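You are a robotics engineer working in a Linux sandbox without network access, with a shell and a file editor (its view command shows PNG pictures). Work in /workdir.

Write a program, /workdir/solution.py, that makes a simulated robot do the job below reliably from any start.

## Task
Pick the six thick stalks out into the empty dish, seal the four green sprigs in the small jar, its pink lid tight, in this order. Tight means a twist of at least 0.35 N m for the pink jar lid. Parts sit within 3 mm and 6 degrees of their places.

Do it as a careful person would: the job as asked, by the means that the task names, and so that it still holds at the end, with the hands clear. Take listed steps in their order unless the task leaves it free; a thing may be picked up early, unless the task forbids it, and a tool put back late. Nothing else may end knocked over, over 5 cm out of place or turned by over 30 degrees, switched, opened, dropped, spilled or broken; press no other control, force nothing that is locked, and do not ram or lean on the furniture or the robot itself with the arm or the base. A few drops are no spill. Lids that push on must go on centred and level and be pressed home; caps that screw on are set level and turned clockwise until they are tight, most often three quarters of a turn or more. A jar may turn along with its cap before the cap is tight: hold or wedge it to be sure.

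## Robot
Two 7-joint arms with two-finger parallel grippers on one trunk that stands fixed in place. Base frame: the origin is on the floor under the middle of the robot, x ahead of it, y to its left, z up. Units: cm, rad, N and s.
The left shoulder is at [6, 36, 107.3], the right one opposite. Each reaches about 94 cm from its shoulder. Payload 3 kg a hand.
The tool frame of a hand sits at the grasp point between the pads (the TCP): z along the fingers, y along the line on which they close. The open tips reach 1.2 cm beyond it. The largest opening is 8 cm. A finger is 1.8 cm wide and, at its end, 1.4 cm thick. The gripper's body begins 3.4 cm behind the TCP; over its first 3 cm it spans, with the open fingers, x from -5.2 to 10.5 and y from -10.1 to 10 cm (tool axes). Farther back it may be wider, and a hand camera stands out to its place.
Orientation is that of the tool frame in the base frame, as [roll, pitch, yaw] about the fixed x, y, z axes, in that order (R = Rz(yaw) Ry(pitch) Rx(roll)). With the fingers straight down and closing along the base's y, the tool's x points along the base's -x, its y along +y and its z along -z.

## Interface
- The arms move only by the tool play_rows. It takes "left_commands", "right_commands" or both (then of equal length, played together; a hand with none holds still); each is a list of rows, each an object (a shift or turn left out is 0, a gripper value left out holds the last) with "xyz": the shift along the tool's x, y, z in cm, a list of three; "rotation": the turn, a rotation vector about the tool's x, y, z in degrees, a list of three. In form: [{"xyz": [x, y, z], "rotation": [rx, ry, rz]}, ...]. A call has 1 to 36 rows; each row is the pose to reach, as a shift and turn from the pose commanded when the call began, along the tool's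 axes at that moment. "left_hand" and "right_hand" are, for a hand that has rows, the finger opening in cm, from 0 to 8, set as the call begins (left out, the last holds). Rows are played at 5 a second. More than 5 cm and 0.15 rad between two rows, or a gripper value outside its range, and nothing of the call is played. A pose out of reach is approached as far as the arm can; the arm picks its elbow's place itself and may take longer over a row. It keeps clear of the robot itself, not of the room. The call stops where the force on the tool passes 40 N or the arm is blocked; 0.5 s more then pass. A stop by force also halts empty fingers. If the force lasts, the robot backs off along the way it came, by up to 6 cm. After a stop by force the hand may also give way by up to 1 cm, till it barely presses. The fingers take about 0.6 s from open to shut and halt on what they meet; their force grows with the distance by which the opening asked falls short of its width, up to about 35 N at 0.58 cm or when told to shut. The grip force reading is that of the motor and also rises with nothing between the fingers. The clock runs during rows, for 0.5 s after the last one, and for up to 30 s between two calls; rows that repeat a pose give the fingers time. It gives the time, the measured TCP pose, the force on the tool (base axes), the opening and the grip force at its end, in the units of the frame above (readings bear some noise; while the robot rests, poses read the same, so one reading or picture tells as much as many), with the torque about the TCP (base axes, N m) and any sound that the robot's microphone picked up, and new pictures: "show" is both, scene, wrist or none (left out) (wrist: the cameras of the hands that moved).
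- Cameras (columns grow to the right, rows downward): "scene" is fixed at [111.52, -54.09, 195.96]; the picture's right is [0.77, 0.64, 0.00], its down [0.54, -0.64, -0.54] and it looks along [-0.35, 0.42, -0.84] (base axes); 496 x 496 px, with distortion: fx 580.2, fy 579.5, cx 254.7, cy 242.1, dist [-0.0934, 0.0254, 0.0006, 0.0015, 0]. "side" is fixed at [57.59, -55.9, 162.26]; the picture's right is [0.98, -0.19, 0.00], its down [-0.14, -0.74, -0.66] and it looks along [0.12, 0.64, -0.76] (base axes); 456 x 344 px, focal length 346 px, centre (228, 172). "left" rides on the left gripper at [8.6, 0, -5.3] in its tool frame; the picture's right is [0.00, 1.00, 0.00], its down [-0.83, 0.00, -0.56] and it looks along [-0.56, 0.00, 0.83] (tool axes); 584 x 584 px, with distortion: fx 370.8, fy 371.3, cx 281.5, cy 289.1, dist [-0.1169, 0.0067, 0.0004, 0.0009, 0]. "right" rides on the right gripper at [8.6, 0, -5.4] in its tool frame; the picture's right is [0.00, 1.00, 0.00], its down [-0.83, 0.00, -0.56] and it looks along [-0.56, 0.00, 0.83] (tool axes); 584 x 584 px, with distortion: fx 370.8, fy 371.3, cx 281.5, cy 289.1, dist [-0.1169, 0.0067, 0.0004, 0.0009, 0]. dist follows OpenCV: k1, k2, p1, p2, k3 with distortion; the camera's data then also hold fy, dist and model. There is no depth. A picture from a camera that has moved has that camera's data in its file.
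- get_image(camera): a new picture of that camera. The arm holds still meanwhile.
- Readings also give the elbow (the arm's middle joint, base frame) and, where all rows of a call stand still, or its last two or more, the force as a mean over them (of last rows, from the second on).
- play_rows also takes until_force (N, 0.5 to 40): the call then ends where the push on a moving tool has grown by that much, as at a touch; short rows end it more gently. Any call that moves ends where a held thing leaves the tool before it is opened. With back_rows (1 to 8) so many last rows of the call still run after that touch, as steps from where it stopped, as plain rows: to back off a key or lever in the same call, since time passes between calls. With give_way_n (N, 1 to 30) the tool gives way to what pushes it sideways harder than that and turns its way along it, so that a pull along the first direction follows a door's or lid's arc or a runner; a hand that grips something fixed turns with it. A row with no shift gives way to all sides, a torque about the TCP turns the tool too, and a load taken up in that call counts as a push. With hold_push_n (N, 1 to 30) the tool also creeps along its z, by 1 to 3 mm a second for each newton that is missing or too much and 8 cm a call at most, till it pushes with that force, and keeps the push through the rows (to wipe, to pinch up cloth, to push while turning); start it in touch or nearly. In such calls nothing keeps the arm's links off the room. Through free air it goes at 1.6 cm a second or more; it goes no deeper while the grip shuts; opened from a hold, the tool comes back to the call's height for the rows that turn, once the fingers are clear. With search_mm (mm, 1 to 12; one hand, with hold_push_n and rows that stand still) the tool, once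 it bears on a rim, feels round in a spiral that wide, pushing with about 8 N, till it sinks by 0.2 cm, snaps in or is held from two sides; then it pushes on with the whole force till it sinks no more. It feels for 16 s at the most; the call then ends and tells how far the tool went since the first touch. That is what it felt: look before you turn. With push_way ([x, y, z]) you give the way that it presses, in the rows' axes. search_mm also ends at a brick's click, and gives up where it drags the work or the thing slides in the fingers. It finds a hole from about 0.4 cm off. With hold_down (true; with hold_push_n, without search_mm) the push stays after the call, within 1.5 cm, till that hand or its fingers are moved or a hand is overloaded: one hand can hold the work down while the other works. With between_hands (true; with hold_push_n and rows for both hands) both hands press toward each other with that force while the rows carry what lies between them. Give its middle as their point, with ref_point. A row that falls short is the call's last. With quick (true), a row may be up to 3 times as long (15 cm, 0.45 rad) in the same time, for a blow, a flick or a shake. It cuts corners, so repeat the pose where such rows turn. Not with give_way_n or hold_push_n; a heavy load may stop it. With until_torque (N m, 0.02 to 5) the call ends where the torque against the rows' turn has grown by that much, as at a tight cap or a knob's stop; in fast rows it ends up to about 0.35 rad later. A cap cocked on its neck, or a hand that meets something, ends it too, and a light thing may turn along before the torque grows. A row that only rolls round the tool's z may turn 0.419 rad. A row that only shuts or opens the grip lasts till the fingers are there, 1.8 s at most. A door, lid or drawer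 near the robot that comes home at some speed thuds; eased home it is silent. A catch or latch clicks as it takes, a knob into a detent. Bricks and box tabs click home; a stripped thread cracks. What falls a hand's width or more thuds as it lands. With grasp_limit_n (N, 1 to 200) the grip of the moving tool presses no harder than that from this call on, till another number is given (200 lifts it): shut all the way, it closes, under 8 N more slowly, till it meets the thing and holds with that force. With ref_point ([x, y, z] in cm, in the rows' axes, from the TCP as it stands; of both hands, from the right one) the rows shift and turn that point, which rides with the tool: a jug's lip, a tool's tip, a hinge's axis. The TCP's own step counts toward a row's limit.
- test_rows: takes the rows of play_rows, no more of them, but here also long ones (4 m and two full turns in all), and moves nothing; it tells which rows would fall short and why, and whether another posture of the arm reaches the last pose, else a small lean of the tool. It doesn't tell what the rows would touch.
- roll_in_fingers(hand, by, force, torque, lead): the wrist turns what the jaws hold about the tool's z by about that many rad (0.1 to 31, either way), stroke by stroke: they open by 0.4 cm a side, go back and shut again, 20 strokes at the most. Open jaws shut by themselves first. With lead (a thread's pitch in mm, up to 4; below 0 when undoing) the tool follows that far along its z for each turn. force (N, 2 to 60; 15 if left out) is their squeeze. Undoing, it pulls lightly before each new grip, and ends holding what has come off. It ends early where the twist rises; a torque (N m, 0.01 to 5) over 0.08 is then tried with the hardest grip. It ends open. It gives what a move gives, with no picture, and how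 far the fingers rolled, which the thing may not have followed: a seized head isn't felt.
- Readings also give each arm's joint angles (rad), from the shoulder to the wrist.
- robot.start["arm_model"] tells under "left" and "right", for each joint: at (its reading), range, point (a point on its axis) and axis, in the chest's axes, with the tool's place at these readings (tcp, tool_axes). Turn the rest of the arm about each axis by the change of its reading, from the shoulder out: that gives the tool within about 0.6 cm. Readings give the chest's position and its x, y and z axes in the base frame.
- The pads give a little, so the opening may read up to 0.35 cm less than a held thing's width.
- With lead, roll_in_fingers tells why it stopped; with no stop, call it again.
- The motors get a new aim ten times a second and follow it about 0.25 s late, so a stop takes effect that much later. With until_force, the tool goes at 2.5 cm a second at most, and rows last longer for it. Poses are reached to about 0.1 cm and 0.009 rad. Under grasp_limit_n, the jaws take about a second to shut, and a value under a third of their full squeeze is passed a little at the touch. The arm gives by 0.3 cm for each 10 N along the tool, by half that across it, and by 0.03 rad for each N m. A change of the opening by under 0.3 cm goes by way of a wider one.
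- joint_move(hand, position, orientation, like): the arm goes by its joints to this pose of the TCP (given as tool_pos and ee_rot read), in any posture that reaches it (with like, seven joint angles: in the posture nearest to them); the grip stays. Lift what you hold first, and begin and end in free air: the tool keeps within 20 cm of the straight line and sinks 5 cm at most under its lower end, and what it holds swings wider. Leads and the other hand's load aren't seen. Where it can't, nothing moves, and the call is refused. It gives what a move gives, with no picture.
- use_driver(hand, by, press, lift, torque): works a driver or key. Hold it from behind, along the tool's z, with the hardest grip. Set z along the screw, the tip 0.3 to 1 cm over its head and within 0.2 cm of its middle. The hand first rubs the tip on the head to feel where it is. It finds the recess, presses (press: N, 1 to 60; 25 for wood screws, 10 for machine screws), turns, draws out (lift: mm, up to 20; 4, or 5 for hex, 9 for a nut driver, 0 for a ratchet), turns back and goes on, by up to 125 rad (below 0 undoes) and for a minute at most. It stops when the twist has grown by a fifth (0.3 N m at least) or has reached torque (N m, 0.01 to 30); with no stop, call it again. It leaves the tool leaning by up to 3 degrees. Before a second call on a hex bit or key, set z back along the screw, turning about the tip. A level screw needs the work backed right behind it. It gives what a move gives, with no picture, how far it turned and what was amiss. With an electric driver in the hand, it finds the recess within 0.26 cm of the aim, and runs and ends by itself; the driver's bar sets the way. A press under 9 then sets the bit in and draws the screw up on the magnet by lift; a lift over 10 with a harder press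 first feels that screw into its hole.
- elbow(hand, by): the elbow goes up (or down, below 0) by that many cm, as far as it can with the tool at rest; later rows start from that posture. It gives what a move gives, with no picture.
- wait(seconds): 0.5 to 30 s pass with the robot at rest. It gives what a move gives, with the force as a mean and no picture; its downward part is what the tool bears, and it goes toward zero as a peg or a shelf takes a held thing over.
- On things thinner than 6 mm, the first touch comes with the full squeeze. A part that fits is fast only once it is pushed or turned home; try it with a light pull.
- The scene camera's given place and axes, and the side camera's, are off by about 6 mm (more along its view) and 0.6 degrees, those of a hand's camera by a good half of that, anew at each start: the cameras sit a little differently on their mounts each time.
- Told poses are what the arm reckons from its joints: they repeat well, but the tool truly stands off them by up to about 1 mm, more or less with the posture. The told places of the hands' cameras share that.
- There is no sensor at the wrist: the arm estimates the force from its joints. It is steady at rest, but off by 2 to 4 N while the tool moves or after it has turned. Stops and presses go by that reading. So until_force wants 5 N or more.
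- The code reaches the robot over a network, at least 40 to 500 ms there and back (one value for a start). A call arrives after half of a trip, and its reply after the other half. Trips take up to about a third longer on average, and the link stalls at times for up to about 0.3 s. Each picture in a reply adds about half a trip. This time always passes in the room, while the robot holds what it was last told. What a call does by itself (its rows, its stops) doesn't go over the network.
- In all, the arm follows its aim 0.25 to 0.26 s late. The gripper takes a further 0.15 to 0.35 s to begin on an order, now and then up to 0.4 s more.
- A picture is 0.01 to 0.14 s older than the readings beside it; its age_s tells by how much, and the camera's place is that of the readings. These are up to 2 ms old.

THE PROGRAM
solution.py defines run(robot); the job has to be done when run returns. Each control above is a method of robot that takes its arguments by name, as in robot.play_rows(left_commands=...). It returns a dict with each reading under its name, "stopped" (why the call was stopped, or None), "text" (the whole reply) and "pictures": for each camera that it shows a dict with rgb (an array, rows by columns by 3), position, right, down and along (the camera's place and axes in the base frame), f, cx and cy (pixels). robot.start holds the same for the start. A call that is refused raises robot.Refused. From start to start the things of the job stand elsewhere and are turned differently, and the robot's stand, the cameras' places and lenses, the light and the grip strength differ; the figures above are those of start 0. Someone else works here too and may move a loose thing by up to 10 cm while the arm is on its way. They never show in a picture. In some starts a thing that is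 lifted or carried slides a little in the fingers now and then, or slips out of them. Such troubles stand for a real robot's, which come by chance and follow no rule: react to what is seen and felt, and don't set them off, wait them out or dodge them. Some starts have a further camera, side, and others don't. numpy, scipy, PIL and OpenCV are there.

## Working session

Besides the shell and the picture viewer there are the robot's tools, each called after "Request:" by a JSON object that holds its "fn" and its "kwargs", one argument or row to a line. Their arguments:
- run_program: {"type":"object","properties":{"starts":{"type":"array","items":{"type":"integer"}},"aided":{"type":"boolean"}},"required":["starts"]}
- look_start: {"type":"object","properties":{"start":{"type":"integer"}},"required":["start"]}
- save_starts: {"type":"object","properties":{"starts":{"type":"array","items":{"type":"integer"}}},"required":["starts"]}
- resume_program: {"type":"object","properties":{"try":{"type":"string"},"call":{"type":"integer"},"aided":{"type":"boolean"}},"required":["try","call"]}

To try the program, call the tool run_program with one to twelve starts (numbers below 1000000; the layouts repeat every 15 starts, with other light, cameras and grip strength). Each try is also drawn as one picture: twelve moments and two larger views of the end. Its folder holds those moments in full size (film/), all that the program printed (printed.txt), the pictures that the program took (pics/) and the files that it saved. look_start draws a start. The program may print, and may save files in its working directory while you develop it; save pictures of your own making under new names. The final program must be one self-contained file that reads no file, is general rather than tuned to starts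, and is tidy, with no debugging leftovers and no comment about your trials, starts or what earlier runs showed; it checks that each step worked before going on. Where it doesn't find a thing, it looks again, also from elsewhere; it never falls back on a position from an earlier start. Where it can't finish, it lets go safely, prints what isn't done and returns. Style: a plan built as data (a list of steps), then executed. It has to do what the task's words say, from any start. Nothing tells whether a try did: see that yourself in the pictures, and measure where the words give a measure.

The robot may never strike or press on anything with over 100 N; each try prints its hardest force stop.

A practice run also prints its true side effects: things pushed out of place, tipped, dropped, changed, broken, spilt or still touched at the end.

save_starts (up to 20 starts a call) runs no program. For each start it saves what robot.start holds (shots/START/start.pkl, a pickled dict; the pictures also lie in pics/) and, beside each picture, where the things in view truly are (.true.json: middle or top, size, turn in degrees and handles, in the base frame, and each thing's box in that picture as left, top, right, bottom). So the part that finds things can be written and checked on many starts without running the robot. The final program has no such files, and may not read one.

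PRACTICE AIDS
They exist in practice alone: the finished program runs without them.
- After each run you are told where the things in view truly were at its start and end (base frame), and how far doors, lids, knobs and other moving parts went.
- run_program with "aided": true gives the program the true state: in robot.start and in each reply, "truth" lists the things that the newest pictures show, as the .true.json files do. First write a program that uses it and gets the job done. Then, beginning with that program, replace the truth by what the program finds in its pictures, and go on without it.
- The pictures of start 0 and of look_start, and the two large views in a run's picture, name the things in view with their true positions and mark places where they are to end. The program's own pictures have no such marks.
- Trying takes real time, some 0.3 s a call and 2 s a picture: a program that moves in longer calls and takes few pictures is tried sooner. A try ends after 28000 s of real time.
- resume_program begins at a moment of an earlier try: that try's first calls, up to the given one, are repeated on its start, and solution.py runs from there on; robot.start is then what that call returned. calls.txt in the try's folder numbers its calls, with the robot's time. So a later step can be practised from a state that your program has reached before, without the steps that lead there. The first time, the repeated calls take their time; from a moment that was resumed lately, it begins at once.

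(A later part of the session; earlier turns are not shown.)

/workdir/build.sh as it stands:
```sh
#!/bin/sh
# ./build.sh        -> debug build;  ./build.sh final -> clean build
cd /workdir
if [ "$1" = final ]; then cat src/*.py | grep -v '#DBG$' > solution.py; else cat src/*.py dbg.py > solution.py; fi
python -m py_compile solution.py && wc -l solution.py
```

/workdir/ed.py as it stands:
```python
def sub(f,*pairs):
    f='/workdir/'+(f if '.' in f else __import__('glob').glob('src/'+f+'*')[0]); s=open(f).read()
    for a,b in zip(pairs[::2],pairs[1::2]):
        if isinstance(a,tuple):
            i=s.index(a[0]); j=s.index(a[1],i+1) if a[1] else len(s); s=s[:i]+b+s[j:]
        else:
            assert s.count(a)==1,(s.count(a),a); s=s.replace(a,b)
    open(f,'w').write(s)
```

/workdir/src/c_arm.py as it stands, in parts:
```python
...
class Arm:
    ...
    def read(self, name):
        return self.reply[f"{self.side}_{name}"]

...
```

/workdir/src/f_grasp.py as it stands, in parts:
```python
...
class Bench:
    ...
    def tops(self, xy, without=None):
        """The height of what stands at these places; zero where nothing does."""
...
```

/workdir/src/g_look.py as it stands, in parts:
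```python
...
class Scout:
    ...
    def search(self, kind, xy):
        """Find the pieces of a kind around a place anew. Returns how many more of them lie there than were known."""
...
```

View /workdir/v/a.png

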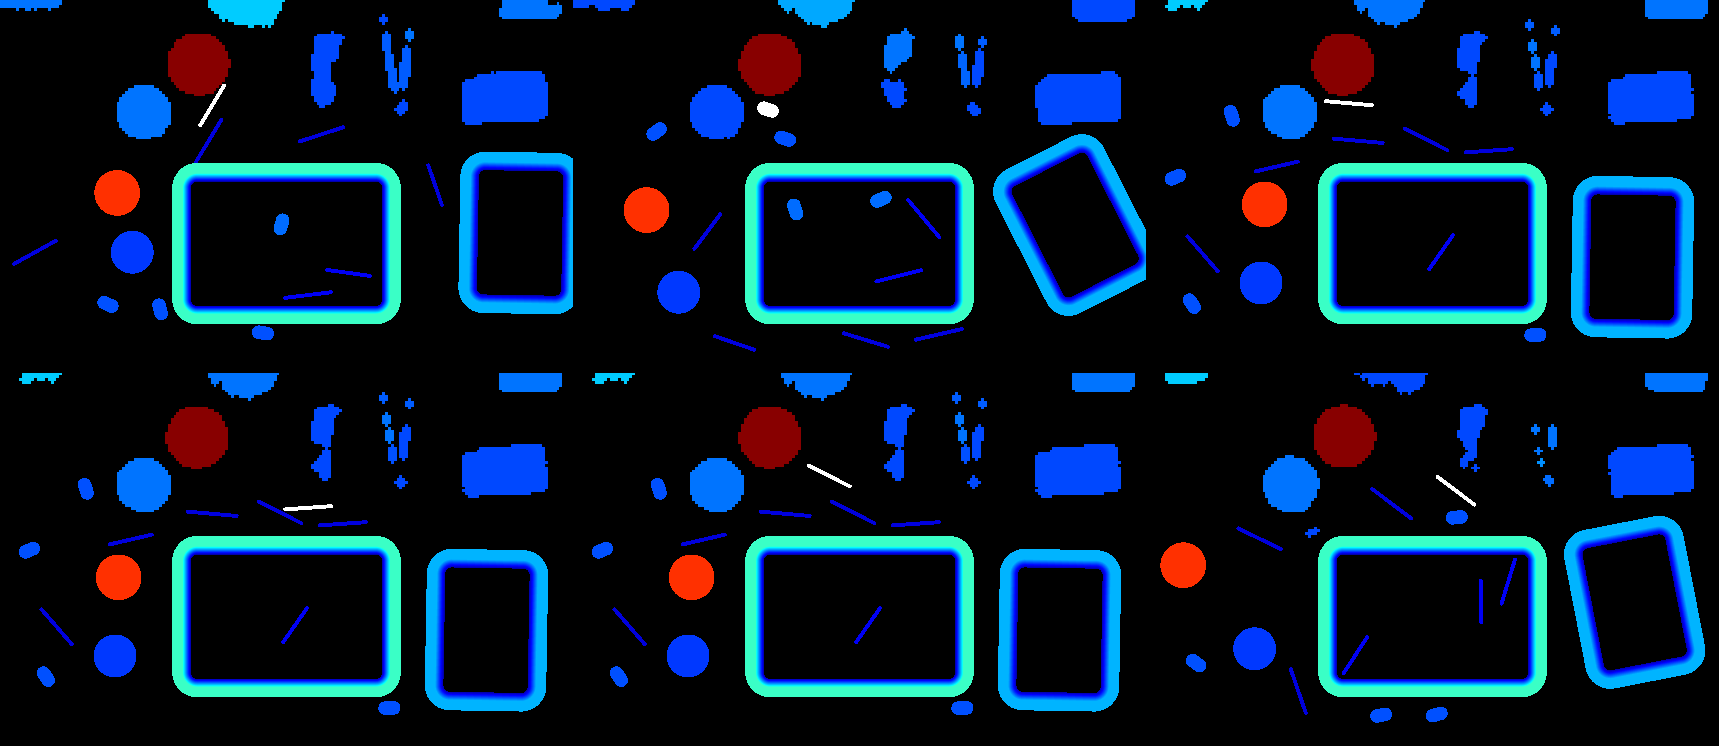

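```bash
cd /workdir && python - <<'E'
from ed import sub
sub('h',("        front = rim[normals @ way > 0.3]","        return shifts"),"""        for length in (1.2, 2.2, 3.2):
            ahead = rim[normals @ way > 0.3] + (length + 0.3) * way
            if self.bench.tops(ahead, pan).max() > pan.table + 2.6 or self.slid[name] @ way + length > 4.5:
                break
            shifts.append(length * way)
""")
E
pkill -f t14.py; ./build.sh
```

```text
1807 solution.py
```

Request:
{"fn": "run_program", "kwargs": {
  "starts": [86,90,92,95,97,98,100,101,102,104],
  "aided": true
}}

```text
start 86: the program ran to its end; ended at 1244 s after 496 calls; force stops 0; side effects: none; picture: runs/024_start86/film.png
truly, at the start (base frame, cm): empty steel dish middle [66.6, -26.6, 77.5], turned 85.0 degrees; thick stalk middle [82.8, 5.5, 76.3], turned 82.0 degrees; thick stalk middle [66.3, 4.8, 76.6], turned -35.0 degrees; thick stalk middle [73.1, -2.2, 76.6], turned -76.0 degrees; thick stalk middle [67.5, -13.1, 76.3], turned -180.0 degrees; thick stalk middle [74.8, 10.8, 76.6], turned 103.0 degrees; thick stalk middle [66.4, 14.9, 76.6], turned 53.0 degrees; sample jar middle [77.1, 30.1, 80.4], turned 103.0 degrees; green sprig middle [75.2, 37.4, 76.9], turned 110.0 degrees; green sprig middle [53.7, 3.6, 76.9], turned -179.0 degrees; green sprig middle [77.9, -12.7, 76.9], turned -29.0 degrees; green sprig middle [61.2, -0.5, 77.2], turned 159.0 degrees; pink jar lid middle [62.2, 33.3, 76.8], turned -97.0 degrees; picking tray middle [67.5, 6.0, 78.2], turned 0.0 degrees; small screw lid middle [86.0, 26.0, 76.7], turned -90.0 degrees; teapot middle [81.0, -58.0, 95.7], turned -80.0 degrees
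truly, at the end (base frame, cm): empty steel dish middle [66.6, -26.6, 77.5], turned 85.0 degrees; thick stalk middle [60.2, -26.1, 76.6], turned 85.0 degrees; thick stalk middle [64.4, -26.4, 76.6], turned -94.0 degrees; thick stalk middle [69.2, -27.2, 76.6], turned -95.0 degrees; thick stalk middle [62.6, -26.4, 76.6], turned -95.0 degrees; thick stalk middle [66.9, -26.8, 76.6], turned 86.0 degrees; thick stalk middle [71.1, -26.9, 76.6], turned 88.0 degrees; sample jar middle [77.6, 30.1, 80.4], turned 95.0 degrees; green sprig middle [78.9, 30.8, 77.7], turned 117.0 degrees; green sprig middle [77.6, 28.6, 77.3], turned -178.0 degrees; green sprig middle [76.5, 30.9, 77.3], turned 42.0 degrees; green sprig middle [76.8, 29.8, 79.0], turned -142.0 degrees; pink jar lid middle [77.6, 30.1, 84.3], turned -105.0 degrees; teapot lid middle [81.1, -58.3, 101.4], turned -80.0 degrees; teapot middle [81.0, -58.0, 95.7], turned -80.0 degrees; teacup middle [76.0, -78.0, 94.1], turned -110.0 degrees
 918 SETBACK the fingers did not close on a sprig alone
Done. | real 2165s cpu 66s pics 141

start 90: the program ran to its end; ended at 1339 s after 507 calls; force stops 0; side effects: none; picture: runs/024_start90/film.png
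truly, at the start (base frame, cm): empty steel dish middle [75.3, -23.3, 77.5], turned -89.0 degrees; thick stalk middle [74.1, 11.9, 76.6], turned 74.0 degrees; thick stalk middle [78.0, -12.1, 76.3], turned 4.0 degrees; thick stalk middle [76.3, 1.7, 76.6], turned -40.0 degrees; thick stalk middle [67.3, -1.8, 76.6], turned -82.0 degrees; thick stalk middle [59.1, 4.4, 76.3], turned 91.0 degrees; thick stalk middle [67.5, 13.2, 76.6], turned -54.0 degrees; sample jar middle [78.9, 33.7, 80.4], turned 0.0 degrees; green sprig middle [74.6, 26.0, 76.9], turned 98.0 degrees; green sprig middle [69.2, 40.3, 76.9], turned 121.0 degrees; green sprig middle [84.8, -9.1, 76.9], turned 97.0 degrees; green sprig middle [60.6, -12.0, 76.9], turned -14.0 degrees; pink jar lid middle [64.7, 29.5, 76.8], turned -74.0 degrees; picking tray middle [72.5, 6.0, 78.2], turned 0.0 degrees; small screw lid middle [91.0, 26.0, 76.7], turned -90.0 degrees; open packing jar middle [97.5, 18.5, 81.2], turned -75.0 degrees
truly, at the end (base frame, cm): empty steel dish middle [75.3, -23.3, 77.5], turned -89.0 degrees; thick stalk middle [75.1, -23.3, 76.6], turned 91.0 degrees; thick stalk middle [73.1, -23.3, 76.6], turned 92.0 degrees; thick stalk middle [68.7, -23.6, 76.6], turned -89.0 degrees; thick stalk middle [77.3, -23.2, 76.6], turned -89.0 degrees; thick stalk middle [70.9, -23.3, 76.6], turned 92.0 degrees; thick stalk middle [79.9, -22.4, 76.6], turned -89.0 degrees; sample jar middle [78.3, 32.4, 80.4], turned -16.0 degrees; green sprig middle [79.0, 33.6, 77.4], turned 137.0 degrees; green sprig middle [79.6, 32.3, 79.1], turned 77.0 degrees; green sprig middle [78.3, 31.0, 77.4], turned -7.0 degrees; green sprig middle [77.0, 32.8, 77.9], turned 178.0 degrees; pink jar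 lid middle [78.3, 32.4, 84.3], turned -82.0 degrees; teapot lid middle [86.0, -58.3, 101.4], turned -80.0 degrees; teapot middle [86.0, -58.0, 95.7], turned -80.0 degrees; teacup middle [81.0, -78.0, 94.1], turned -110.0 degrees
 443 SETBACK stopped in row 3 (right hand): the held thing left the tool; the commanded pose is now the measur
Done. | real 2229s cpu 86s pics 139

start 92: the program ran to its end; ended at 1634 s after 633 calls; force stops 1, the hardest at 40 N; side effects: none; picture: runs/024_start92/film.png
truly, at the start (base frame, cm): empty steel dish middle [72.4, 21.7, 77.5], turned -42.0 degrees; thick stalk middle [59.8, 41.0, 76.6], turned -65.0 degrees; thick stalk middle [51.0, 26.1, 76.3], turned 139.0 degrees; thick stalk middle [70.1, 36.7, 76.3], turned -128.0 degrees; thick stalk middle [42.8, 44.1, 76.6], turned -46.0 degrees; thick stalk middle [41.0, 71.2, 76.3], turned 145.0 degrees; thick stalk middle [33.3, 44.0, 76.3], turned 136.0 degrees; sample jar middle [39.8, 63.8, 80.4], turned -50.0 degrees; green sprig middle [32.9, 71.1, 76.9], turned -38.0 degrees; green sprig middle [39.5, 51.3, 77.2], turned -167.0 degrees; green sprig middle [43.2, 33.7, 76.9], turned 24.0 degrees; green sprig middle [52.7, 55.5, 77.2], turned 131.0 degrees; pink jar lid middle [31.0, 57.1, 76.8], turned -50.0 degrees; picking tray middle [51.5, 46.2, 78.2], turned 45.0 degrees
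truly, at the end (base frame, cm): empty steel dish middle [72.6, 21.7, 77.5], turned -42.0 degrees; thick stalk middle [71.1, 20.0, 76.6], turned -41.0 degrees; thick stalk middle [73.1, 22.3, 76.6], turned 138.0 degrees; thick stalk middle [74.1, 23.6, 76.6], turned -42.0 degrees; thick stalk middle [69.7, 18.5, 76.6], turned -42.0 degrees; thick stalk middle [75.5, 25.0, 76.6], turned 138.0 degrees; thick stalk middle [77.3, 27.0, 76.6], turned 140.0 degrees; sample jar middle [40.3, 64.1, 80.4], turned -66.0 degrees; green sprig middle [41.7, 64.4, 77.3], turned -85.0 degrees; green sprig middle [38.8, 64.2, 77.4], turned -90.0 degrees; green sprig middle [40.7, 62.7, 78.3], turned 17.0 degrees; green sprig middle [40.2, 65.4, 79.0], turned -16.0 degrees; pink jar lid middle [40.3, 64.1, 84.3], turned -61.0 degrees; ikat cloth middle [56.1, 121.2, 109.9], its own corners [[14.1, 163.8, 77.0], [100.3, 76.9, 76.8], [101.5, 76.2, 142.2], [5.8, 171.8, 142.2]], 3% lying open; scale tare button middle [48.4, 95.9, 77.7], slid to -0.0 (shut 0.0, open 0.2); stalk tray middle [35.4, 115.3, 78.2], turned -45.0 degrees
truly, parts that move: syrup pump slides from 0 (shut) to 13 (open) mm: -0 at the start, -0 to -0 on the way, -0 at the end; scale tare button slides from 0 (shut) to 2 (open) mm: -0 at the start, -0 to -0 on the way, -0 at the end; scale power button slides from 0 (shut) to 2 (open) mm: -0 at the start, -0 to -0 on the way, -0 at the end
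 228 SETBACK the arm fell short
 611 SETBACK the arm fell short
 653 SETBACK the fingers did not close on a stalk alone
 672 SETBACK the arm fell short
 915 SETBACK the arm fell short
 953 SETBACK no stalk lies there
Done. | real 2623s cpu 102s pics 192

start 95: the program ran to its end; ended at 1132 s after 433 calls; force stops 0; side effects: none; picture: runs/024_start95/film.png
truly, at the start (base frame, cm): empty steel dish middle [69.0, -22.3, 77.5], turned 97.0 degrees; thick stalk middle [79.4, 28.3, 76.3], turned -100.0 degrees; thick stalk middle [65.1, 26.2, 76.3], turned -161.0 degrees; thick stalk middle [71.0, -3.0, 76.6], turned 40.0 degrees; thick stalk middle [62.6, 0.9, 76.6], turned -107.0 degrees; thick stalk middle [70.5, 3.2, 76.6], turned 18.0 degrees; thick stalk middle [54.6, 12.8, 76.3], turned -107.0 degrees; sample jar middle [81.6, 37.7, 80.4], turned -6.0 degrees; green sprig middle [71.9, 26.4, 76.9], turned -142.0 degrees; green sprig middle [83.9, 13.1, 76.9], turned 171.0 degrees; green sprig middle [58.2, 26.7, 76.9], turned 69.0 degrees; green sprig middle [82.8, 1.7, 76.9], turned 94.0 degrees; pink jar lid middle [64.2, 33.9, 76.8], turned -97.0 degrees; picking tray middle [67.5, 6.0, 78.2], turned 0.0 degrees
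truly, at the end (base frame, cm): empty steel dish middle [69.0, -22.3, 77.5], turned 97.0 degrees; thick stalk middle [67.9, -20.5, 76.6], turned 170.0 degrees; thick stalk middle [62.6, -23.2, 76.6], turned 96.0 degrees; thick stalk middle [73.3, -21.6, 76.6], turned 97.0 degrees; thick stalk middle [69.3, -24.8, 76.6], turned -38.0 degrees; thick stalk middle [75.8, -22.7, 76.6], turned 97.0 degrees; thick stalk middle [64.4, -22.9, 76.6], turned -82.0 degrees; sample jar middle [81.8, 37.8, 80.4], turned -26.0 degrees; green sprig middle [82.6, 38.4, 77.3], turned -144.0 degrees; green sprig middle [80.6, 37.1, 78.2], turned 118.0 degrees; green sprig middle [81.3, 39.2, 79.1], turned 41.0 degrees; green sprig middle [82.8, 37.0, 78.8], turned 117.0 degrees; pink jar lid middle [81.8, 37.8, 84.3], turned -105.0 degrees; teapot lid middle [81.0, -58.3, 101.4], turned -80.0 degrees; teapot middle [81.0, -58.0, 95.7], turned -80.0 degrees; teacup middle [76.0, -78.0, 94.1], turned -110.0 degrees
truly, parts that move: scale tare button slides from 0 (shut) to 2 (open) mm: -0 at the start, -0 to -0 on the way, -0 at the end
 173 SETBACK no stalk lies there
 321 SETBACK the load slipped out of the fingers
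Done. | real 1850s cpu 53s pics 121

start 97: the program ran to its end; ended at 1120 s after 492 calls; force stops 0; side effects: none; picture: runs/024_start97/film.png
truly, at the start (base frame, cm): empty steel dish middle [69.0, -26.7, 77.5], turned -91.0 degrees; thick stalk middle [63.4, -2.7, 76.6], turned -98.0 degrees; thick stalk middle [75.7, -14.8, 76.3], turned -161.0 degrees; thick stalk middle [81.9, 16.9, 76.3], turned 149.0 degrees; thick stalk middle [82.8, 1.1, 76.3], turned -72.0 degrees; thick stalk middle [66.3, 41.2, 76.3], turned -61.0 degrees; thick stalk middle [60.3, 3.0, 76.6], turned 97.0 degrees; sample jar middle [74.6, 29.7, 80.4], turned 154.0 degrees; green sprig middle [59.0, 31.0, 76.9], turned -115.0 degrees; green sprig middle [55.0, 9.3, 76.9], turned -100.0 degrees; green sprig middle [58.3, 23.7, 76.9], turned 14.0 degrees; green sprig middle [70.2, 6.7, 77.2], turned -16.0 degrees; pink jar lid middle [66.3, 27.6, 76.8], turned -83.0 degrees; picking tray middle [67.5, 6.0, 78.2], turned 0.0 degrees; small screw lid middle [86.0, 26.0, 76.7], turned -90.0 degrees; open packing jar middle [92.5, 18.5, 81.2], turned -75.0 degrees
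truly, at the end (base frame, cm): empty steel dish middle [69.0, -26.7, 77.5], turned -91.0 degrees; thick stalk middle [74.2, -26.2, 76.6], turned -77.0 degrees; thick stalk middle [66.9, -26.7, 76.6], turned -90.0 degrees; thick stalk middle [64.0, -25.9, 76.6], turned 86.0 degrees; thick stalk middle [70.1, -24.7, 76.6], turned -45.0 degrees; thick stalk middle [63.0, -25.8, 76.6], turned -100.0 degrees; thick stalk middle [65.0, -21.6, 76.6], turned 0.0 degrees; sample jar middle [74.6, 29.4, 80.4], turned 148.0 degrees; green sprig middle [75.7, 28.5, 78.8], turned -117.0 degrees; green sprig middle [73.3, 28.8, 78.1], turned -66.0 degrees; green sprig middle [75.5, 29.7, 77.3], turned 22.0 degrees; green sprig middle [74.3, 30.9, 78.9], turned 0.0 degrees; pink jar lid middle [74.6, 29.4, 84.3], turned -96.0 degrees; teapot lid middle [81.0, -58.3, 101.4], turned -80.0 degrees; teapot middle [81.0, -58.0, 95.7], turned -80.0 degrees; teacup middle [76.0, -78.0, 94.1], turned -110.0 degrees
truly, parts that move: scale tare button slides from 0 (shut) to 2 (open) mm: -0 at the start, -0 to -0 on the way, -0 at the end
 115 SETBACK there is no room for the hand at a stalk
 537 SETBACK the load slipped out of the fingers
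 677 SETBACK no sprig lies there
 799 SETBACK the fingers did not close on a sprig alone
Done. | real 1876s cpu 70s pics 144

start 98: the program ran to its end; ended at 936 s after 417 calls; force stops 0; side effects: none; picture: runs/024_start98/film.png
truly, at the start (base frame, cm): empty steel dish middle [65.3, -24.3, 77.5], turned -90.0 degrees; thick stalk middle [80.3, -5.4, 76.3], turned -102.0 degrees; thick stalk middle [65.7, 4.2, 76.6], turned -34.0 degrees; thick stalk middle [74.9, 1.8, 76.6], turned 96.0 degrees; thick stalk middle [61.9, -2.4, 76.6], turned -81.0 degrees; thick stalk middle [61.6, 12.1, 76.6], turned 42.0 degrees; thick stalk middle [67.8, -2.8, 76.6], turned 108.0 degrees; sample jar middle [62.8, 44.2, 80.4], turned -142.0 degrees; green sprig middle [77.2, 27.0, 76.9], turned 143.0 degrees; green sprig middle [71.1, 41.6, 76.9], turned 30.0 degrees; green sprig middle [67.2, 26.5, 76.9], turned -118.0 degrees; green sprig middle [57.0, 25.4, 76.9], turned -54.0 degrees; pink jar lid middle [65.2, 34.8, 76.8], turned -78.0 degrees; picking tray middle [66.9, 5.5, 78.2], turned 1.0 degrees; small screw lid middle [86.0, 26.0, 76.7], turned -90.0 degrees
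truly, at the end (base frame, cm): empty steel dish middle [65.3, -24.3, 77.5], turned -90.0 degrees; thick stalk middle [63.2, -24.2, 76.6], turned -90.0 degrees; thick stalk middle [65.4, -24.1, 76.6], turned -90.0 degrees; thick stalk middle [70.4, -23.6, 76.6], turned 93.0 degrees; thick stalk middle [67.5, -25.2, 76.6], turned -88.0 degrees; thick stalk middle [58.8, -23.6, 76.6], turned 90.0 degrees; thick stalk middle [60.9, -24.2, 76.6], turned 91.0 degrees; sample jar middle [62.2, 44.5, 80.4], turned -158.0 degrees; green sprig middle [62.3, 44.3, 77.3], turned 136.0 degrees; green sprig middle [63.4, 44.9, 78.8], turned 69.0 degrees; green sprig middle [61.2, 45.5, 78.8], turned -135.0 degrees; green sprig middle [61.5, 43.2, 79.2], turned -75.0 degrees; pink jar lid middle [62.2, 44.5, 84.3], turned -88.0 degrees; teapot lid middle [81.1, -58.3, 101.4], turned -80.0 degrees; teapot middle [81.0, -58.0, 95.7], turned -80.0 degrees; teacup middle [76.0, -78.0, 94.1], turned -110.0 degrees
Done. | real 1632s cpu 53s pics 118

start 100: the program ran to its end; ended at 1207 s after 521 calls; force stops 0; side effects: none; picture: runs/024_start100/film.png
truly, at the start (base frame, cm): empty steel dish middle [73.7, -14.6, 77.5], turned -114.0 degrees; thick stalk middle [77.5, 16.0, 76.6], turned -98.0 degrees; thick stalk middle [73.1, 18.9, 76.6], turned 82.0 degrees; thick stalk middle [86.4, 12.8, 76.3], turned -132.0 degrees; thick stalk middle [59.0, 7.0, 76.3], turned 84.0 degrees; thick stalk middle [64.8, 8.4, 76.6], turned -100.0 degrees; thick stalk middle [77.9, 38.4, 76.3], turned -26.0 degrees; sample jar middle [75.0, 46.9, 80.4], turned 70.0 degrees; green sprig middle [84.6, 43.0, 76.9], turned -160.0 degrees; green sprig middle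 [86.8, 28.0, 76.9], turned 57.0 degrees; green sprig middle [76.6, 22.8, 77.2], turned -95.0 degrees; green sprig middle [72.1, 7.7, 77.2], turned -90.0 degrees; pink jar lid middle [67.8, 40.3, 76.8], turned -71.0 degrees; batch card middle [93.5, -15.0, 76.1], turned -87.0 degrees; picking tray middle [72.5, 16.0, 78.2], turned 0.0 degrees; teapot middle [86.0, -48.0, 95.7], turned -80.0 degrees
truly, at the end (base frame, cm): empty steel dish middle [73.7, -14.6, 77.5], turned -114.0 degrees; thick stalk middle [68.0, -12.1, 76.6], turned -113.0 degrees; thick stalk middle [68.5, -12.5, 76.6], turned 67.0 degrees; thick stalk middle [73.6, -15.8, 76.6], turned 69.0 degrees; thick stalk middle [69.8, -12.8, 76.6], turned 66.0 degrees; thick stalk middle [75.6, -15.8, 76.6], turned -115.0 degrees; thick stalk middle [72.0, -13.9, 76.6], turned -114.0 degrees; sample jar middle [75.5, 46.0, 80.4], turned 54.0 degrees; green sprig middle [74.4, 47.1, 77.4], turned 47.0 degrees; green sprig middle [76.7, 45.7, 77.3], turned -119.0 degrees; green sprig middle [74.6, 45.5, 78.9], turned 20.0 degrees; green sprig middle [76.9, 46.3, 79.2], turned 99.0 degrees; pink jar lid middle [75.5, 46.0, 84.3], turned -80.0 degrees; teapot lid middle [86.1, -48.3, 101.4], turned -80.0 degrees; teacup middle [81.0, -68.0, 94.1], turned -110.0 degrees; teapot middle [86.0, -48.0, 95.7], turned -80.0 degrees
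truly, parts that move: scale tare button slides from 0 (shut) to 2 (open) mm: -0 at the start, -0 to -0 on the way, -0 at the end
 688 SETBACK no sprig lies there
 829 SETBACK the fingers did not close on a sprig alone
 872 SETBACK the fingers did not close on a sprig alone
 921 SETBACK the load slipped out of the fingers
Done. | real 1991s cpu 64s pics 154

start 101: the program ran to its end; ended at 1224 s after 483 calls; force stops 1, the hardest at 40 N; side effects: none; picture: runs/024_start101/film.png
truly, at the start (base frame, cm): empty steel dish middle [66.6, -26.7, 77.5], turned 85.0 degrees; thick stalk middle [82.8, 5.5, 76.3], turned 82.0 degrees; thick stalk middle [66.3, 4.8, 76.6], turned -35.0 degrees; thick stalk middle [73.1, -2.2, 76.6], turned -76.0 degrees; thick stalk middle [67.5, -13.1, 76.3], turned -180.0 degrees; thick stalk middle [74.8, 10.8, 76.6], turned 103.0 degrees; thick stalk middle [66.4, 14.9, 76.6], turned 53.0 degrees; sample jar middle [77.1, 30.1, 80.4], turned 103.0 degrees; green sprig middle [75.2, 37.4, 76.9], turned 110.0 degrees; green sprig middle [53.7, 3.6, 76.9], turned -179.0 degrees; green sprig middle [77.9, -12.7, 76.9], turned -29.0 degrees; green sprig middle [61.2, -0.5, 77.2], turned 159.0 degrees; pink jar lid middle [62.2, 33.3, 76.8], turned -97.0 degrees; picking tray middle [67.5, 6.0, 78.2], turned 0.0 degrees
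truly, at the end (base frame, cm): empty steel dish middle [66.6, -26.7, 77.5], turned 85.0 degrees; thick stalk middle [60.0, -26.1, 76.6], turned 86.0 degrees; thick stalk middle [62.3, -26.3, 76.6], turned -94.0 degrees; thick stalk middle [71.2, -26.4, 76.6], turned -95.0 degrees; thick stalk middle [69.0, -27.0, 76.6], turned -95.0 degrees; thick stalk middle [64.6, -26.5, 76.6], turned 85.0 degrees; thick stalk middle [66.8, -26.7, 76.6], turned 85.0 degrees; sample jar middle [77.4, 30.0, 80.4], turned 94.0 degrees; green sprig middle [76.3, 30.4, 77.8], turned 154.0 degrees; green sprig middle [77.4, 28.5, 77.4], turned -178.0 degrees; green sprig middle [78.6, 30.8, 77.4], turned -58.0 degrees; green sprig middle [77.8, 31.4, 79.3], turned 162.0 degrees; pink jar lid middle [77.4, 30.0, 84.3], turned -105.0 degrees; teapot lid middle [81.0, -58.3, 101.4], turned -80.0 degrees; teapot middle [81.0, -58.0, 95.7], turned -80.0 degrees; teacup middle [76.0, -78.0, 94.1], turned -110.0 degrees
 148 SETBACK stopped in row 1 (right hand): the force on the tool passed its limit at 40 N (the readings are f
Done. | real 2002s cpu 73s pics 137

start 102: the program ran to its end; ended at 1094 s after 442 calls; force stops 0; side effects: none; picture: runs/024_start102/film.png
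truly, at the start (base frame, cm): empty steel dish middle [70.1, -24.2, 77.5], turned 117.0 degrees; thick stalk middle [69.2, 27.3, 76.3], turned -37.0 degrees; thick stalk middle [53.6, 23.5, 76.3], turned -109.0 degrees; thick stalk middle [71.0, -3.0, 76.6], turned 40.0 degrees; thick stalk middle [63.0, 0.5, 76.6], turned 104.0 degrees; thick stalk middle [54.8, -5.1, 76.3], turned 103.0 degrees; thick stalk middle [54.0, 5.1, 76.3], turned -107.0 degrees; sample jar middle [72.2, 35.8, 80.4], turned 33.0 degrees; green sprig middle [83.2, 34.4, 76.9], turned -53.0 degrees; green sprig middle [82.2, 16.4, 76.9], turned -108.0 degrees; green sprig middle [73.7, 3.0, 77.2], turned 114.0 degrees; green sprig middle [72.3, 15.0, 77.2], turned -162.0 degrees; pink jar lid middle [60.7, 31.3, 76.8], turned -114.0 degrees; picking tray middle [67.5, 6.0, 78.2], turned 0.0 degrees; small screw lid middle [86.0, 26.0, 76.7], turned -90.0 degrees
truly, at the end (base frame, cm): empty steel dish middle [70.1, -24.2, 77.5], turned 117.0 degrees; thick stalk middle [70.0, -23.4, 76.6], turned 137.0 degrees; thick stalk middle [63.8, -26.3, 76.6], turned -60.0 degrees; thick stalk middle [77.5, -20.3, 76.6], turned 117.0 degrees; thick stalk middle [68.8, -26.4, 76.6], turned 118.0 degrees; thick stalk middle [74.0, -22.2, 76.6], turned 117.0 degrees; thick stalk middle [66.2, -26.0, 76.6], turned -63.0 degrees; sample jar middle [72.6, 35.8, 80.4], turned 15.0 degrees; green sprig middle [73.4, 37.1, 77.4], turned -30.0 degrees; green sprig middle [72.2, 34.9, 77.6], turned -107.0 degrees; green sprig middle [72.4, 34.4, 79.5], turned -9.0 degrees; green sprig middle [73.0, 37.3, 79.3], turned 169.0 degrees; pink jar lid middle [72.6, 35.8, 84.3], turned -127.0 degrees;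 teapot lid middle [81.0, -58.3, 101.4], turned -80.0 degrees; teapot middle [81.0, -58.0, 95.7], turned -80.0 degrees; teacup middle [76.0, -78.0, 94.1], turned -110.0 degrees
truly, parts that move: scale tare button slides from 0 (shut) to 2 (open) mm: -0 at the start, -0 to -0 on the way, -0 at the end
Done. | real 1870s cpu 46s pics 124

start 104: the program ran to its end; ended at 1523 s after 577 calls; force stops 0; side effects: sprig on the floor; picture: runs/024_start104/film.png
truly, at the start (base frame, cm): empty steel dish middle [65.6, -22.0, 77.5], turned -91.0 degrees; thick stalk middle [78.3, 27.8, 76.3], turned -77.0 degrees; thick stalk middle [66.3, 4.8, 76.6], turned -35.0 degrees; thick stalk middle [81.9, 16.4, 76.3], turned -95.0 degrees; thick stalk middle [80.5, -1.9, 76.3], turned 94.0 degrees; thick stalk middle [82.1, 6.9, 76.3], turned -117.0 degrees; thick stalk middle [66.1, 38.3, 76.3], turned 41.0 degrees; sample jar middle [73.0, 29.5, 80.4], turned -90.0 degrees; green sprig middle [76.8, 42.0, 76.9], turned -67.0 degrees; green sprig middle [85.4, 34.2, 76.9], turned -162.0 degrees; green sprig middle [54.7, -8.4, 76.9], turned -88.0 degrees; green sprig middle [59.1, 39.7, 76.9], turned -146.0 degrees; pink jar lid middle [62.0, 30.0, 76.8], turned -90.0 degrees; picking tray middle [67.5, 6.0, 78.2], turned 0.0 degrees; batch card middle [88.5, -25.0, 76.1], turned -87.0 degrees; tongs middle [96.6, -8.4, 77.5], turned 2.0 degrees
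truly, at the end (base frame, cm): empty steel dish middle [62.8, -21.9, 77.5], turned -91.0 degrees; thick stalk middle [58.5, -20.8, 76.6], turned -88.0 degrees; thick stalk middle [62.9, -23.1, 76.6], turned 134.0 degrees; thick stalk middle [63.2, -19.4, 77.0], turned 146.0 degrees; thick stalk middle [68.9, -22.2, 76.6], turned 89.0 degrees; thick stalk middle [63.0, -20.0, 76.6], turned 156.0 degrees; thick stalk middle [55.8, -21.8, 76.6], turned -91.0 degrees; sample jar middle [69.4, 49.4, 80.4], turned -78.0 degrees; green sprig middle [70.7, 50.2, 77.4], turned -59.0 degrees; green sprig middle [68.2, 48.4, 78.0], turned 40.0 degrees; green sprig middle [28.3, -21.2, 1.0], turned 104.0 degrees; green sprig middle [69.6, 49.6, 79.2], turned -49.0 degrees; pink jar lid middle [62.0, 30.0, 76.8], turned -90.0 degrees; teapot lid middle [81.1, -58.3, 101.4], turned -80.0 degrees; teapot middle [81.0, -58.0, 95.7], turned -80.0 degrees; teacup middle [76.0, -78.0, 94.1], turned -110.0 degrees
truly, parts that move: scale tare button slides from 0 (shut) to 2 (open) mm: -0 at the start, -0 to -0 on the way, -0 at the end
 188 SETBACK the fingers did not close on a stalk alone
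 236 SETBACK the load slipped out of the fingers
 945 SETBACK the fingers did not close on a sprig alone
Could not put the four sprigs into the jar: only 3 of the 4 sprigs are in place.
Not done: put the four sprigs into the jar; slide the tray and the dish back; set the lid on the jar; run the lid down its thread; tighten the lid; check the closed jar; take the hands away. | real 2257s cpu 150s pics 200
```

```bash
cd /workdir; awk '$1>=860 && $1<=1120' runs/024_start104/log.txt | cut -c1-220; cat t9.py t10.py
```

```text
 867   sight sp0.91@85.5,34.2(-0.1,0.04,0)
 867   plan l sh0.0/0.0 sk0 lean[-6.  0.] w3.4 c0.3
 874   sight sp0.92@85.5,34.3(-0.2,-0.02,0)
 883   touch 0.04
 887   width 1.92
 891 jar [69.41 49.51] 0.41 err [0.01 0.11]
 899 jar [69.41 49.43] 0.41 err [0.01 0.03]
 899 PIECE 2 sp0.90@54.7,-8.3(-0.5,0.92,-10)
 913    tray [67.76  5.98] 0.17 0.70
 913    dish [ 65.77 -21.92] -91.16 0.80
 913   sight sp0.88@53.9,-9.0(-0.0,0.00,0)
 913   plan l sh0.0/0.0 sk-45 lean[6. 0.] w4.2 c1.8
 930   sight sp0.91@54.0,-9.0(0.0,0.06,-2)
 939   touch 0.02
 945 TEXT left heard: thud, thud pick bring
 945   width 0.07
 945 SETBACK the fingers did not close on a sprig alone
 967 search [54.69 -8.34] 0 
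 967 PIECE 2 sp0.89@59.2,39.7(-0.1,0.07,1)
 978 jar [69.45 49.43] 0.42 err [0.05 0.03]
 986   sight sp0.92@59.2,39.8(-0.1,-0.02,-1)
 986   plan l sh0.0/0.0 sk0 lean[0. 0.] w3.4 c0.0
 996   sight sp0.93@59.2,39.8(-0.2,-0.04,-1)
1005   touch 0.02
1010   width 1.92
1014 jar [69.41 49.43] 0.42 err [0.01 0.03]
1021 jar [69.45 49.43] 0.41 err [0.05 0.03]
1100 survey 1 table 76.08 tray (array([67.79,  5.93]), np.float64(0.801609494201898)) dish (array([ 65.73, -21.95]), np.float64(0.845916382945786)) jar [69.39 49.43] 0.51
1100 lid [62.03 30.01] 0.65
1100 st0.10@73.8,-3.5(none) st0.07@75.4,5.8(0.5,0.12,-80) st0.06@74.3,-3.1(none) st0.06@75.0,5.1(0.9,0.83,66) st0.06@62.5,9.0(none)
1100 big jar [92.72 18.42] 0.47
import pickle,sys,numpy as np
np.set_printoptions(precision=2,suppress=True,linewidth=200)
L=pickle.load(open('runs/%s/meta.pkl'%sys.argv[1],'rb'))
for q in L['q']:
    if float(sys.argv[2])<=q[0]<=float(sys.argv[3]): print("%.1f"%q[0],q[1][0],q[2],np.array(q[3]),"%.1f"%q[4],q[5],q[6],q[7],q[8])
from dev import *
import sys
L=full(sys.argv[1]); t0,t1=float(sys.argv[2]),float(sys.argv[3])
idx=[i for i,p in enumerate(L['pics']) if t0<=p['clock']<=t1]
print([(i,int(L['pics'][i]['clock']),L['pics'][i]['tags'][:3]) for i in idx])
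sheet(L,idx,int(sys.argv[4]) if len(sys.argv)>4 else 400,int(sys.argv[5]) if len(sys.argv)>5 else 3)
```

```bash
cd /workdir && awk '$1>=100 && $1<=200' runs/024_start101/log.txt | cut -c1-260; python t9.py 024_start101 135 155
```

```text
 113    tray [68.09  5.92] -0.30 0.48
 125   refound (array([67.63,  5.93]), np.float64(-0.2654431780646313), np.float64(0.7828916404128319))
 125    dish [ 66.72 -26.71] 85.40 0.81
 125   sight st0.84@67.6,-13.2(-0.1,0.07,0)
 125   plan r sh0.0/0.0 sk0 lean[0. 7.] w1.1 c2.1
 139   sight st0.89@67.2,-13.0(0.3,-0.05,0)
 146   touch 0.01
 148 STOP right stopped in row 1 (right hand): the force on the tool passed its limit at 40 N (the readings are from after the stop); the commanded pose is now the measured one [ 67.6  -13.16  77.52] 0.14
 148 SETBACK stopped in row 1 (right hand): the force on the tool passed its limit at 40 N (the readings are from after the stop); the commanded pose is now the measured one
 162 search [ 67.54 -13.11] 0 st0.95@67.6,-13.1(-0.1,0.01,0) st0.27@73.8,-3.1(1.0,0.44,7) st0.07@74.7,-3.7(1.9,1.14,22)
 162 PIECE 0 st0.92@82.8,5.4(-0.1,-0.02,-1)
 181    tray [67.48  6.  ] -0.00 0.86
 181   sight st0.96@82.8,5.5(0.0,-0.02,-1)
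 181   plan l sh0.0/0.0 sk90 lean[-12.  -2.] w8.0 c4.6
 181 remedy [-1.2  0. ] [0. 0.] False [0. 0.] 4.54
 181 slide tray [-1.2  0. ] 0.05
139.2 r [ 67.61 -13.25  82.07] [ 0.34  0.65 -0.01  1.81  0.2   0.64  0.19] 15.7 [-0.5, -0.3, 0.8] 1.13 move lower
142.1 r [ 67.64 -13.14  78.68] [0.34 0.73 0.   1.79 0.2  0.59 0.18] 15.2 [-0.8, 1.3, -0.5] 1.13 move lower
146.1 r [ 67.59 -13.12  77.45] [0.34 0.75 0.   1.79 0.2  0.57 0.18] 15.0 [2.0, -1.2, 0.8] 1.13 move feel_down
146.9 r [ 67.6  -13.13  77.45] [0.34 0.75 0.01 1.79 0.2  0.57 0.18] 15.0 [1.5, -1.1, 0.0] 1.13 move pick
148.5 r [ 67.61 -13.14  77.71] [0.34 0.74 0.   1.79 0.2  0.58 0.18] 15.0 [0.1, -0.9, 4.1] 0.14 grip pick
150.6 r [ 67.55 -13.15  90.01] [ 0.35  0.51 -0.01  1.82  0.17  0.78  0.22] 15.8 [0.4, 0.1, -1.3] 0.13 move let_go
153.1 r [ 68.38 -14.1   94.77] [ 0.44  0.5  -0.16  1.69  0.27  1.02  1.1 ] 13.0 [1.4, -0.6, -1.6] 0.13 travel go
```

```bash
cd /workdir && cat > t16.py <<'E'
import glob,re,sys,collections,numpy as np
rows=[]
for f in sorted(sum([glob.glob('runs/%s*/log.txt'%p) for p in sys.argv[1:]],[])):
    plan=kind=None; lines=open(f).read().split('\n')
    for i,l in enumerate(lines):
        m=re.search(r'PIECE \d (s.)',l)
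        if m: kind=m[1]
        m=re.search(r'plan (.) sh(\S+)/(\S+) sk(\S+) lean\[\s*(\S+)\s+(\S+?)\s*\] w(\S+) c(\S+)',l)
        if m: plan=m.groups()
        m=re.search(r'touch (\S+)',l)
        if m and plan:
            nxt=' '.join(lines[i+1:i+5]); w=re.search(r'width (\S+)',nxt); bad='did not close' in nxt or 'passed its limit' in nxt
            rest=' '.join(lines[i+1:i+14]).split('PIECE')[0]; slip='slipped' in rest or 'left the' in rest
            rows.append((kind,abs(int(plan[3])),abs(float(plan[4])),abs(float(plan[5])),bad,slip,f[5:-8],l[:4],plan,m[1],w and w[1]))
for k in('st','sp'):
    for key,n in((1,'skew'),(2,'pitch'),(3,'roll')):
        c=collections.defaultdict(lambda:[0,0,0])
        for r in rows:
            if r[0]==k: c[r[key]][0]+=1; c[r[key]][1]+=r[4]; c[r[key]][2]+=r[5]
        print(k,n,' '.join('%d:%d/%d/%d'%(a,*b) for a,b in sorted(c.items())))
for r in rows:
    if r[4]: print(r[0],*r[6:8],*r[8],'touch',r[9],'w',r[10])
E
python t16.py 018 019 02
```

```text
st skew 0:142/3/8 15:23/2/2 30:9/2/1 45:2/0/0 90:2/0/0
st pitch 0:117/3/8 6:31/1/2 12:27/3/1 18:3/0/0
st roll 0:162/3/11 3:13/3/0 7:3/1/0
sp skew 0:66/4/0 15:17/1/1 30:9/0/0 45:9/2/0 90:10/0/0
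sp pitch 0:69/4/1 6:26/2/0 12:13/1/0 18:3/0/0
sp roll 0:96/7/1 8:15/0/0
sp 018_start62  744 l -0.5 0.0 -15 -6. 0. 3.1 1.6 touch 1.31 w 0.05
st 018_start74  414 r -2.4 0.0 0 6. 0. 1.6 1.1 touch None w 0.00
st 018_start74  656 r 2.4 0.0 -15 -12. 3. 2.1 1.8 touch None w 0.05
st 018_start74  732 r -2.4 0.0 -15 -12. 3. 2.1 1.7 touch None w 0.07
sp 022_start78  838 l 0.0 0.0 -45 12. 0. 4.2 2.1 touch 0.01 w 0.00
st 022_start89  575 r -1.6 0.0 -30 -12. 3. 2.9 2.3 touch 0.11 w 0.00
sp 024_start100  824 l 0.0 0.0 0 0. 0. 3.4 0.2 touch -0.03 w 0.00
sp 024_start100  867 l 0.0 0.0 0 0. 0. 3.4 0.2 touch -0.01 w 0.00
st 024_start101  146 r 0.0 0.0 0 0. 7. 1.1 2.1 touch 0.01 w None
st 024_start104  183 l -0.8 0.0 -30 0. 0. 2.9 1.4 touch 0.06 w 0.00
sp 024_start104  939 l 0.0 0.0 -45 6. 0. 4.2 1.8 touch 0.02 w 0.07
sp 024_start86  913 l 0.0 0.0 0 0. 0. 3.4 0.6 touch 0.00 w 0.00
st 024_start92  649 l 0.0 0.0 0 0. 0. 1.6 1.1 touch 0.09 w 0.00
sp 024_start97  794 l 0.0 0.0 0 0. 0. 3.4 0.2 touch 1.69 w 0.00
```

```bash
cd /workdir && awk '($1>=190 && $1<=240)||($1>=570 && $1<=700)||($1>=860&&$1<=960)' runs/024_start92/log.txt | cut -c1-240; python t9.py 024_start92 215 232
```

```text
 190   touch 0.11
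 194   width 0.59
 198    dish [72.41 21.78] -41.75 0.83
 198   lay [73.88 23.42 78.06] [0. 0.] 0.18
 215    dish [72.44 21.72] -41.50 0.84
 215   in dish [1.   0.98]
 215 PIECE 2 st0.95@33.3,44.0(-0.1,0.00,-3)
 228 TEXT left left hand out of reach, approached as far as the arm can: row 23 (row 23: joint 2, 4 at its end (1 is at the shoulder); short by 0.4 cm and 0.14 rad) go look
 228 SETBACK the arm fell short
 231 TEXT left left hand out of reach, approached as far as the arm can: row 3 (row 3: joint 2, 4 at its end (1 is at the shoulder); short by 0.4 cm and 0.07 rad) go look
 231 PIECE 2 st0.93@51.0,26.1(-0.0,0.02,0)
 240    tray [51.66 46.25] 45.15 0.86
 240   sight st0.93@51.0,26.1(0.0,-0.04,0)
 240   plan l sh-2.4/0.0 sk0 lean[6. 0.] w1.6 c0.5
 588 survey 1 table 75.94 tray (array([51.67, 46.19]), np.float64(0.8086034786522184)) dish (array([72.45, 21.77]), np.float64(0.7991410777105867)) jar [39.86 63.82] 0.48
 588 lid [30.95 57.16] 0.61
 588 st0.95@33.3,44.0(-0.0,0.01,-3) st0.10@42.3,49.1(none) st0.07@43.5,42.4(1.8,-0.68,40) sp0.88@43.1,33.7(-0.1,0.09,5) sp0.87@32.8,71.1(-0.1,-0.08,0) sp0.81@39.4,51.4(0.0,-0.12,2) sp0.81@52.9,55.6(0.0,-0.17,-39)
 588 big jar [59.52 71.5 ] 0.51
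 588 PIECE 5 st0.95@33.3,44.0(-0.0,0.01,-3)
 611 TEXT left left hand out of reach, approached as far as the arm can: row 11 (row 11: joint 2, 4 at its end (1 is at the shoulder); short by 1.3 cm and 0.035 rad) go look
 611 SETBACK the arm fell short
 613 TEXT left left hand out of reach, approached as far as the arm can: row 3 (row 3: joint 2, 4 at its end (1 is at the shoulder); short by 1.2 cm and 0.122 rad) go look
 613 PIECE 5 st0.10@42.3,49.1(none)
 615 jar [39.7  63.82] 0.34 err [-0.1   0.02]
 628   sight st0.16@45.1,50.2(none)
 628   plan l sh0.0/0.0 sk0 lean[0. 0.] w1.6 c1.1
 642   sight st0.12@44.9,50.1(none)
 649   touch 0.09
 653   width 0.00
 653 SETBACK the fingers did not close on a stalk alone
 669 search [42.34 49.13] 1 st0.96@33.3,44.0(0.0,-0.01,-4) st0.10@41.2,48.9(none) st0.08@51.0,48.3(0.1,-1.61,-42) st0.07@49.3,45.5(-0.3,1.57,-67) st0.06@43.5,42.4(1.7,-0.64,40) st0.06@53.9,50.4(1.0,1.38,-2)
 669 PIECE 5 st0.96@33.3,44.0(0.0,-0.01,-4)
 672 TEXT left left hand out of reach, approached as far as the arm can: row 5 (row 5: joint 4 at its end (1 is at the shoulder); short by 2.0 cm and 0.07 rad) go look
 672 SETBACK the arm fell short
 675 TEXT left left hand out of reach, approached as far as the arm can: row 3 (row 3: joint 2, 4 at its end (1 is at the shoulder); short by 1.1 cm and 0.105 rad) go look
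 678    tray [51.63 46.3 ] 45.61 0.74
 678 slide tray [-2.24 -2.28] 0.08
 696 UNTANGLE [-1.482, -1.422, 1.749, 2.653, 1.66, 1.354, -0.197] [0.543, 0.482, -0.71, 1.67, 0.342, 1.121, 0.51] None False
 880 TEXT left left hand out of reach, approached as far as the arm can: row 23 (row 23: joint 2, 4 at its end (1 is at the shoulder); short by 0.3 cm and 0.07 rad) go look
 880    tray [51.87 46.22] 45.55 0.72
 880   sight st0.95@33.4,44.0(-0.0,-0.05,-3)
 880   plan l sh0.8/0.0 sk0 lean[-6.  3.] w1.1 c1.3
 880 remedy [0.84 0.86] [0. 0.] False [0. 0.] 0.91
 880 slide tray [0.84 0.86] 0.04
 899 UNTANGLE [-2.187, -1.442, 1.752, 2.089, 1.55, 1.354, -0.323] [0.23, 0.461, -0.641, 1.674, 0.3, 1.11, 0.3] None False
 915 TEXT left left hand out of reach, approached as far as the arm can: row 23 (row 23: joint 2, 4 at its end (1 is at the shoulder); short by 0.4 cm and 0.14 rad) go look
 915 SETBACK the arm fell short
 917 TEXT left left hand out of reach, approached as far as the arm can: row 3 (row 3: joint 2, 4 at its end (1 is at the shoulder); short by 0.4 cm and 0.07 rad) go look
 917 PIECE 5 st0.08@44.5,43.4(-0.2,-1.53,13)
 920    tray [52.73 47.28] 45.71 0.73
 920 slide tray [-0.84 -0.86] 0.07
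 936 UNTANGLE [-1.618, -1.408, 1.745, 2.573, 1.634, 1.342, -0.25] [0.452, 0.469, -0.668, 1.669, 0.318, 1.117, 0.489] None False
 953    tray [51.9  46.23] 45.54 0.64
 953 SETBACK no stalk lies there
215.4 l [73.97 20.36 97.09] [ 0.21  0.68  0.05  1.31 -0.13  1.33 -0.43] 6.3 [-0.1, 0.8, -0.1] 1.49 travel go
220.2 l [34.9  46.53 90.05] [-0.16 -0.35 -0.26  2.92  0.01  0.68  0.67] 47.0 [-1.2, 1.8, 1.6] 1.49 travel go
228.7 l [32.36 42.01 89.88] [-1.13 -1.72  1.51  3.03  1.5   1.61 -2.71] 54.8 [0.4, -1.2, -1.0] 1.49 travel go
229.7 l [32.37 42.02 89.97] [-1.13 -1.7   1.5   3.03  1.49  1.59 -2.71] 54.7 [0.8, -1.2, -0.3] 1.49 move let_go
231.2 l [32.55 42.31 91.01] [-1.16 -1.72  1.46  3.03  1.47  1.61 -2.92] 54.6 [-0.2, -0.7, -0.7] 1.49 travel go
```

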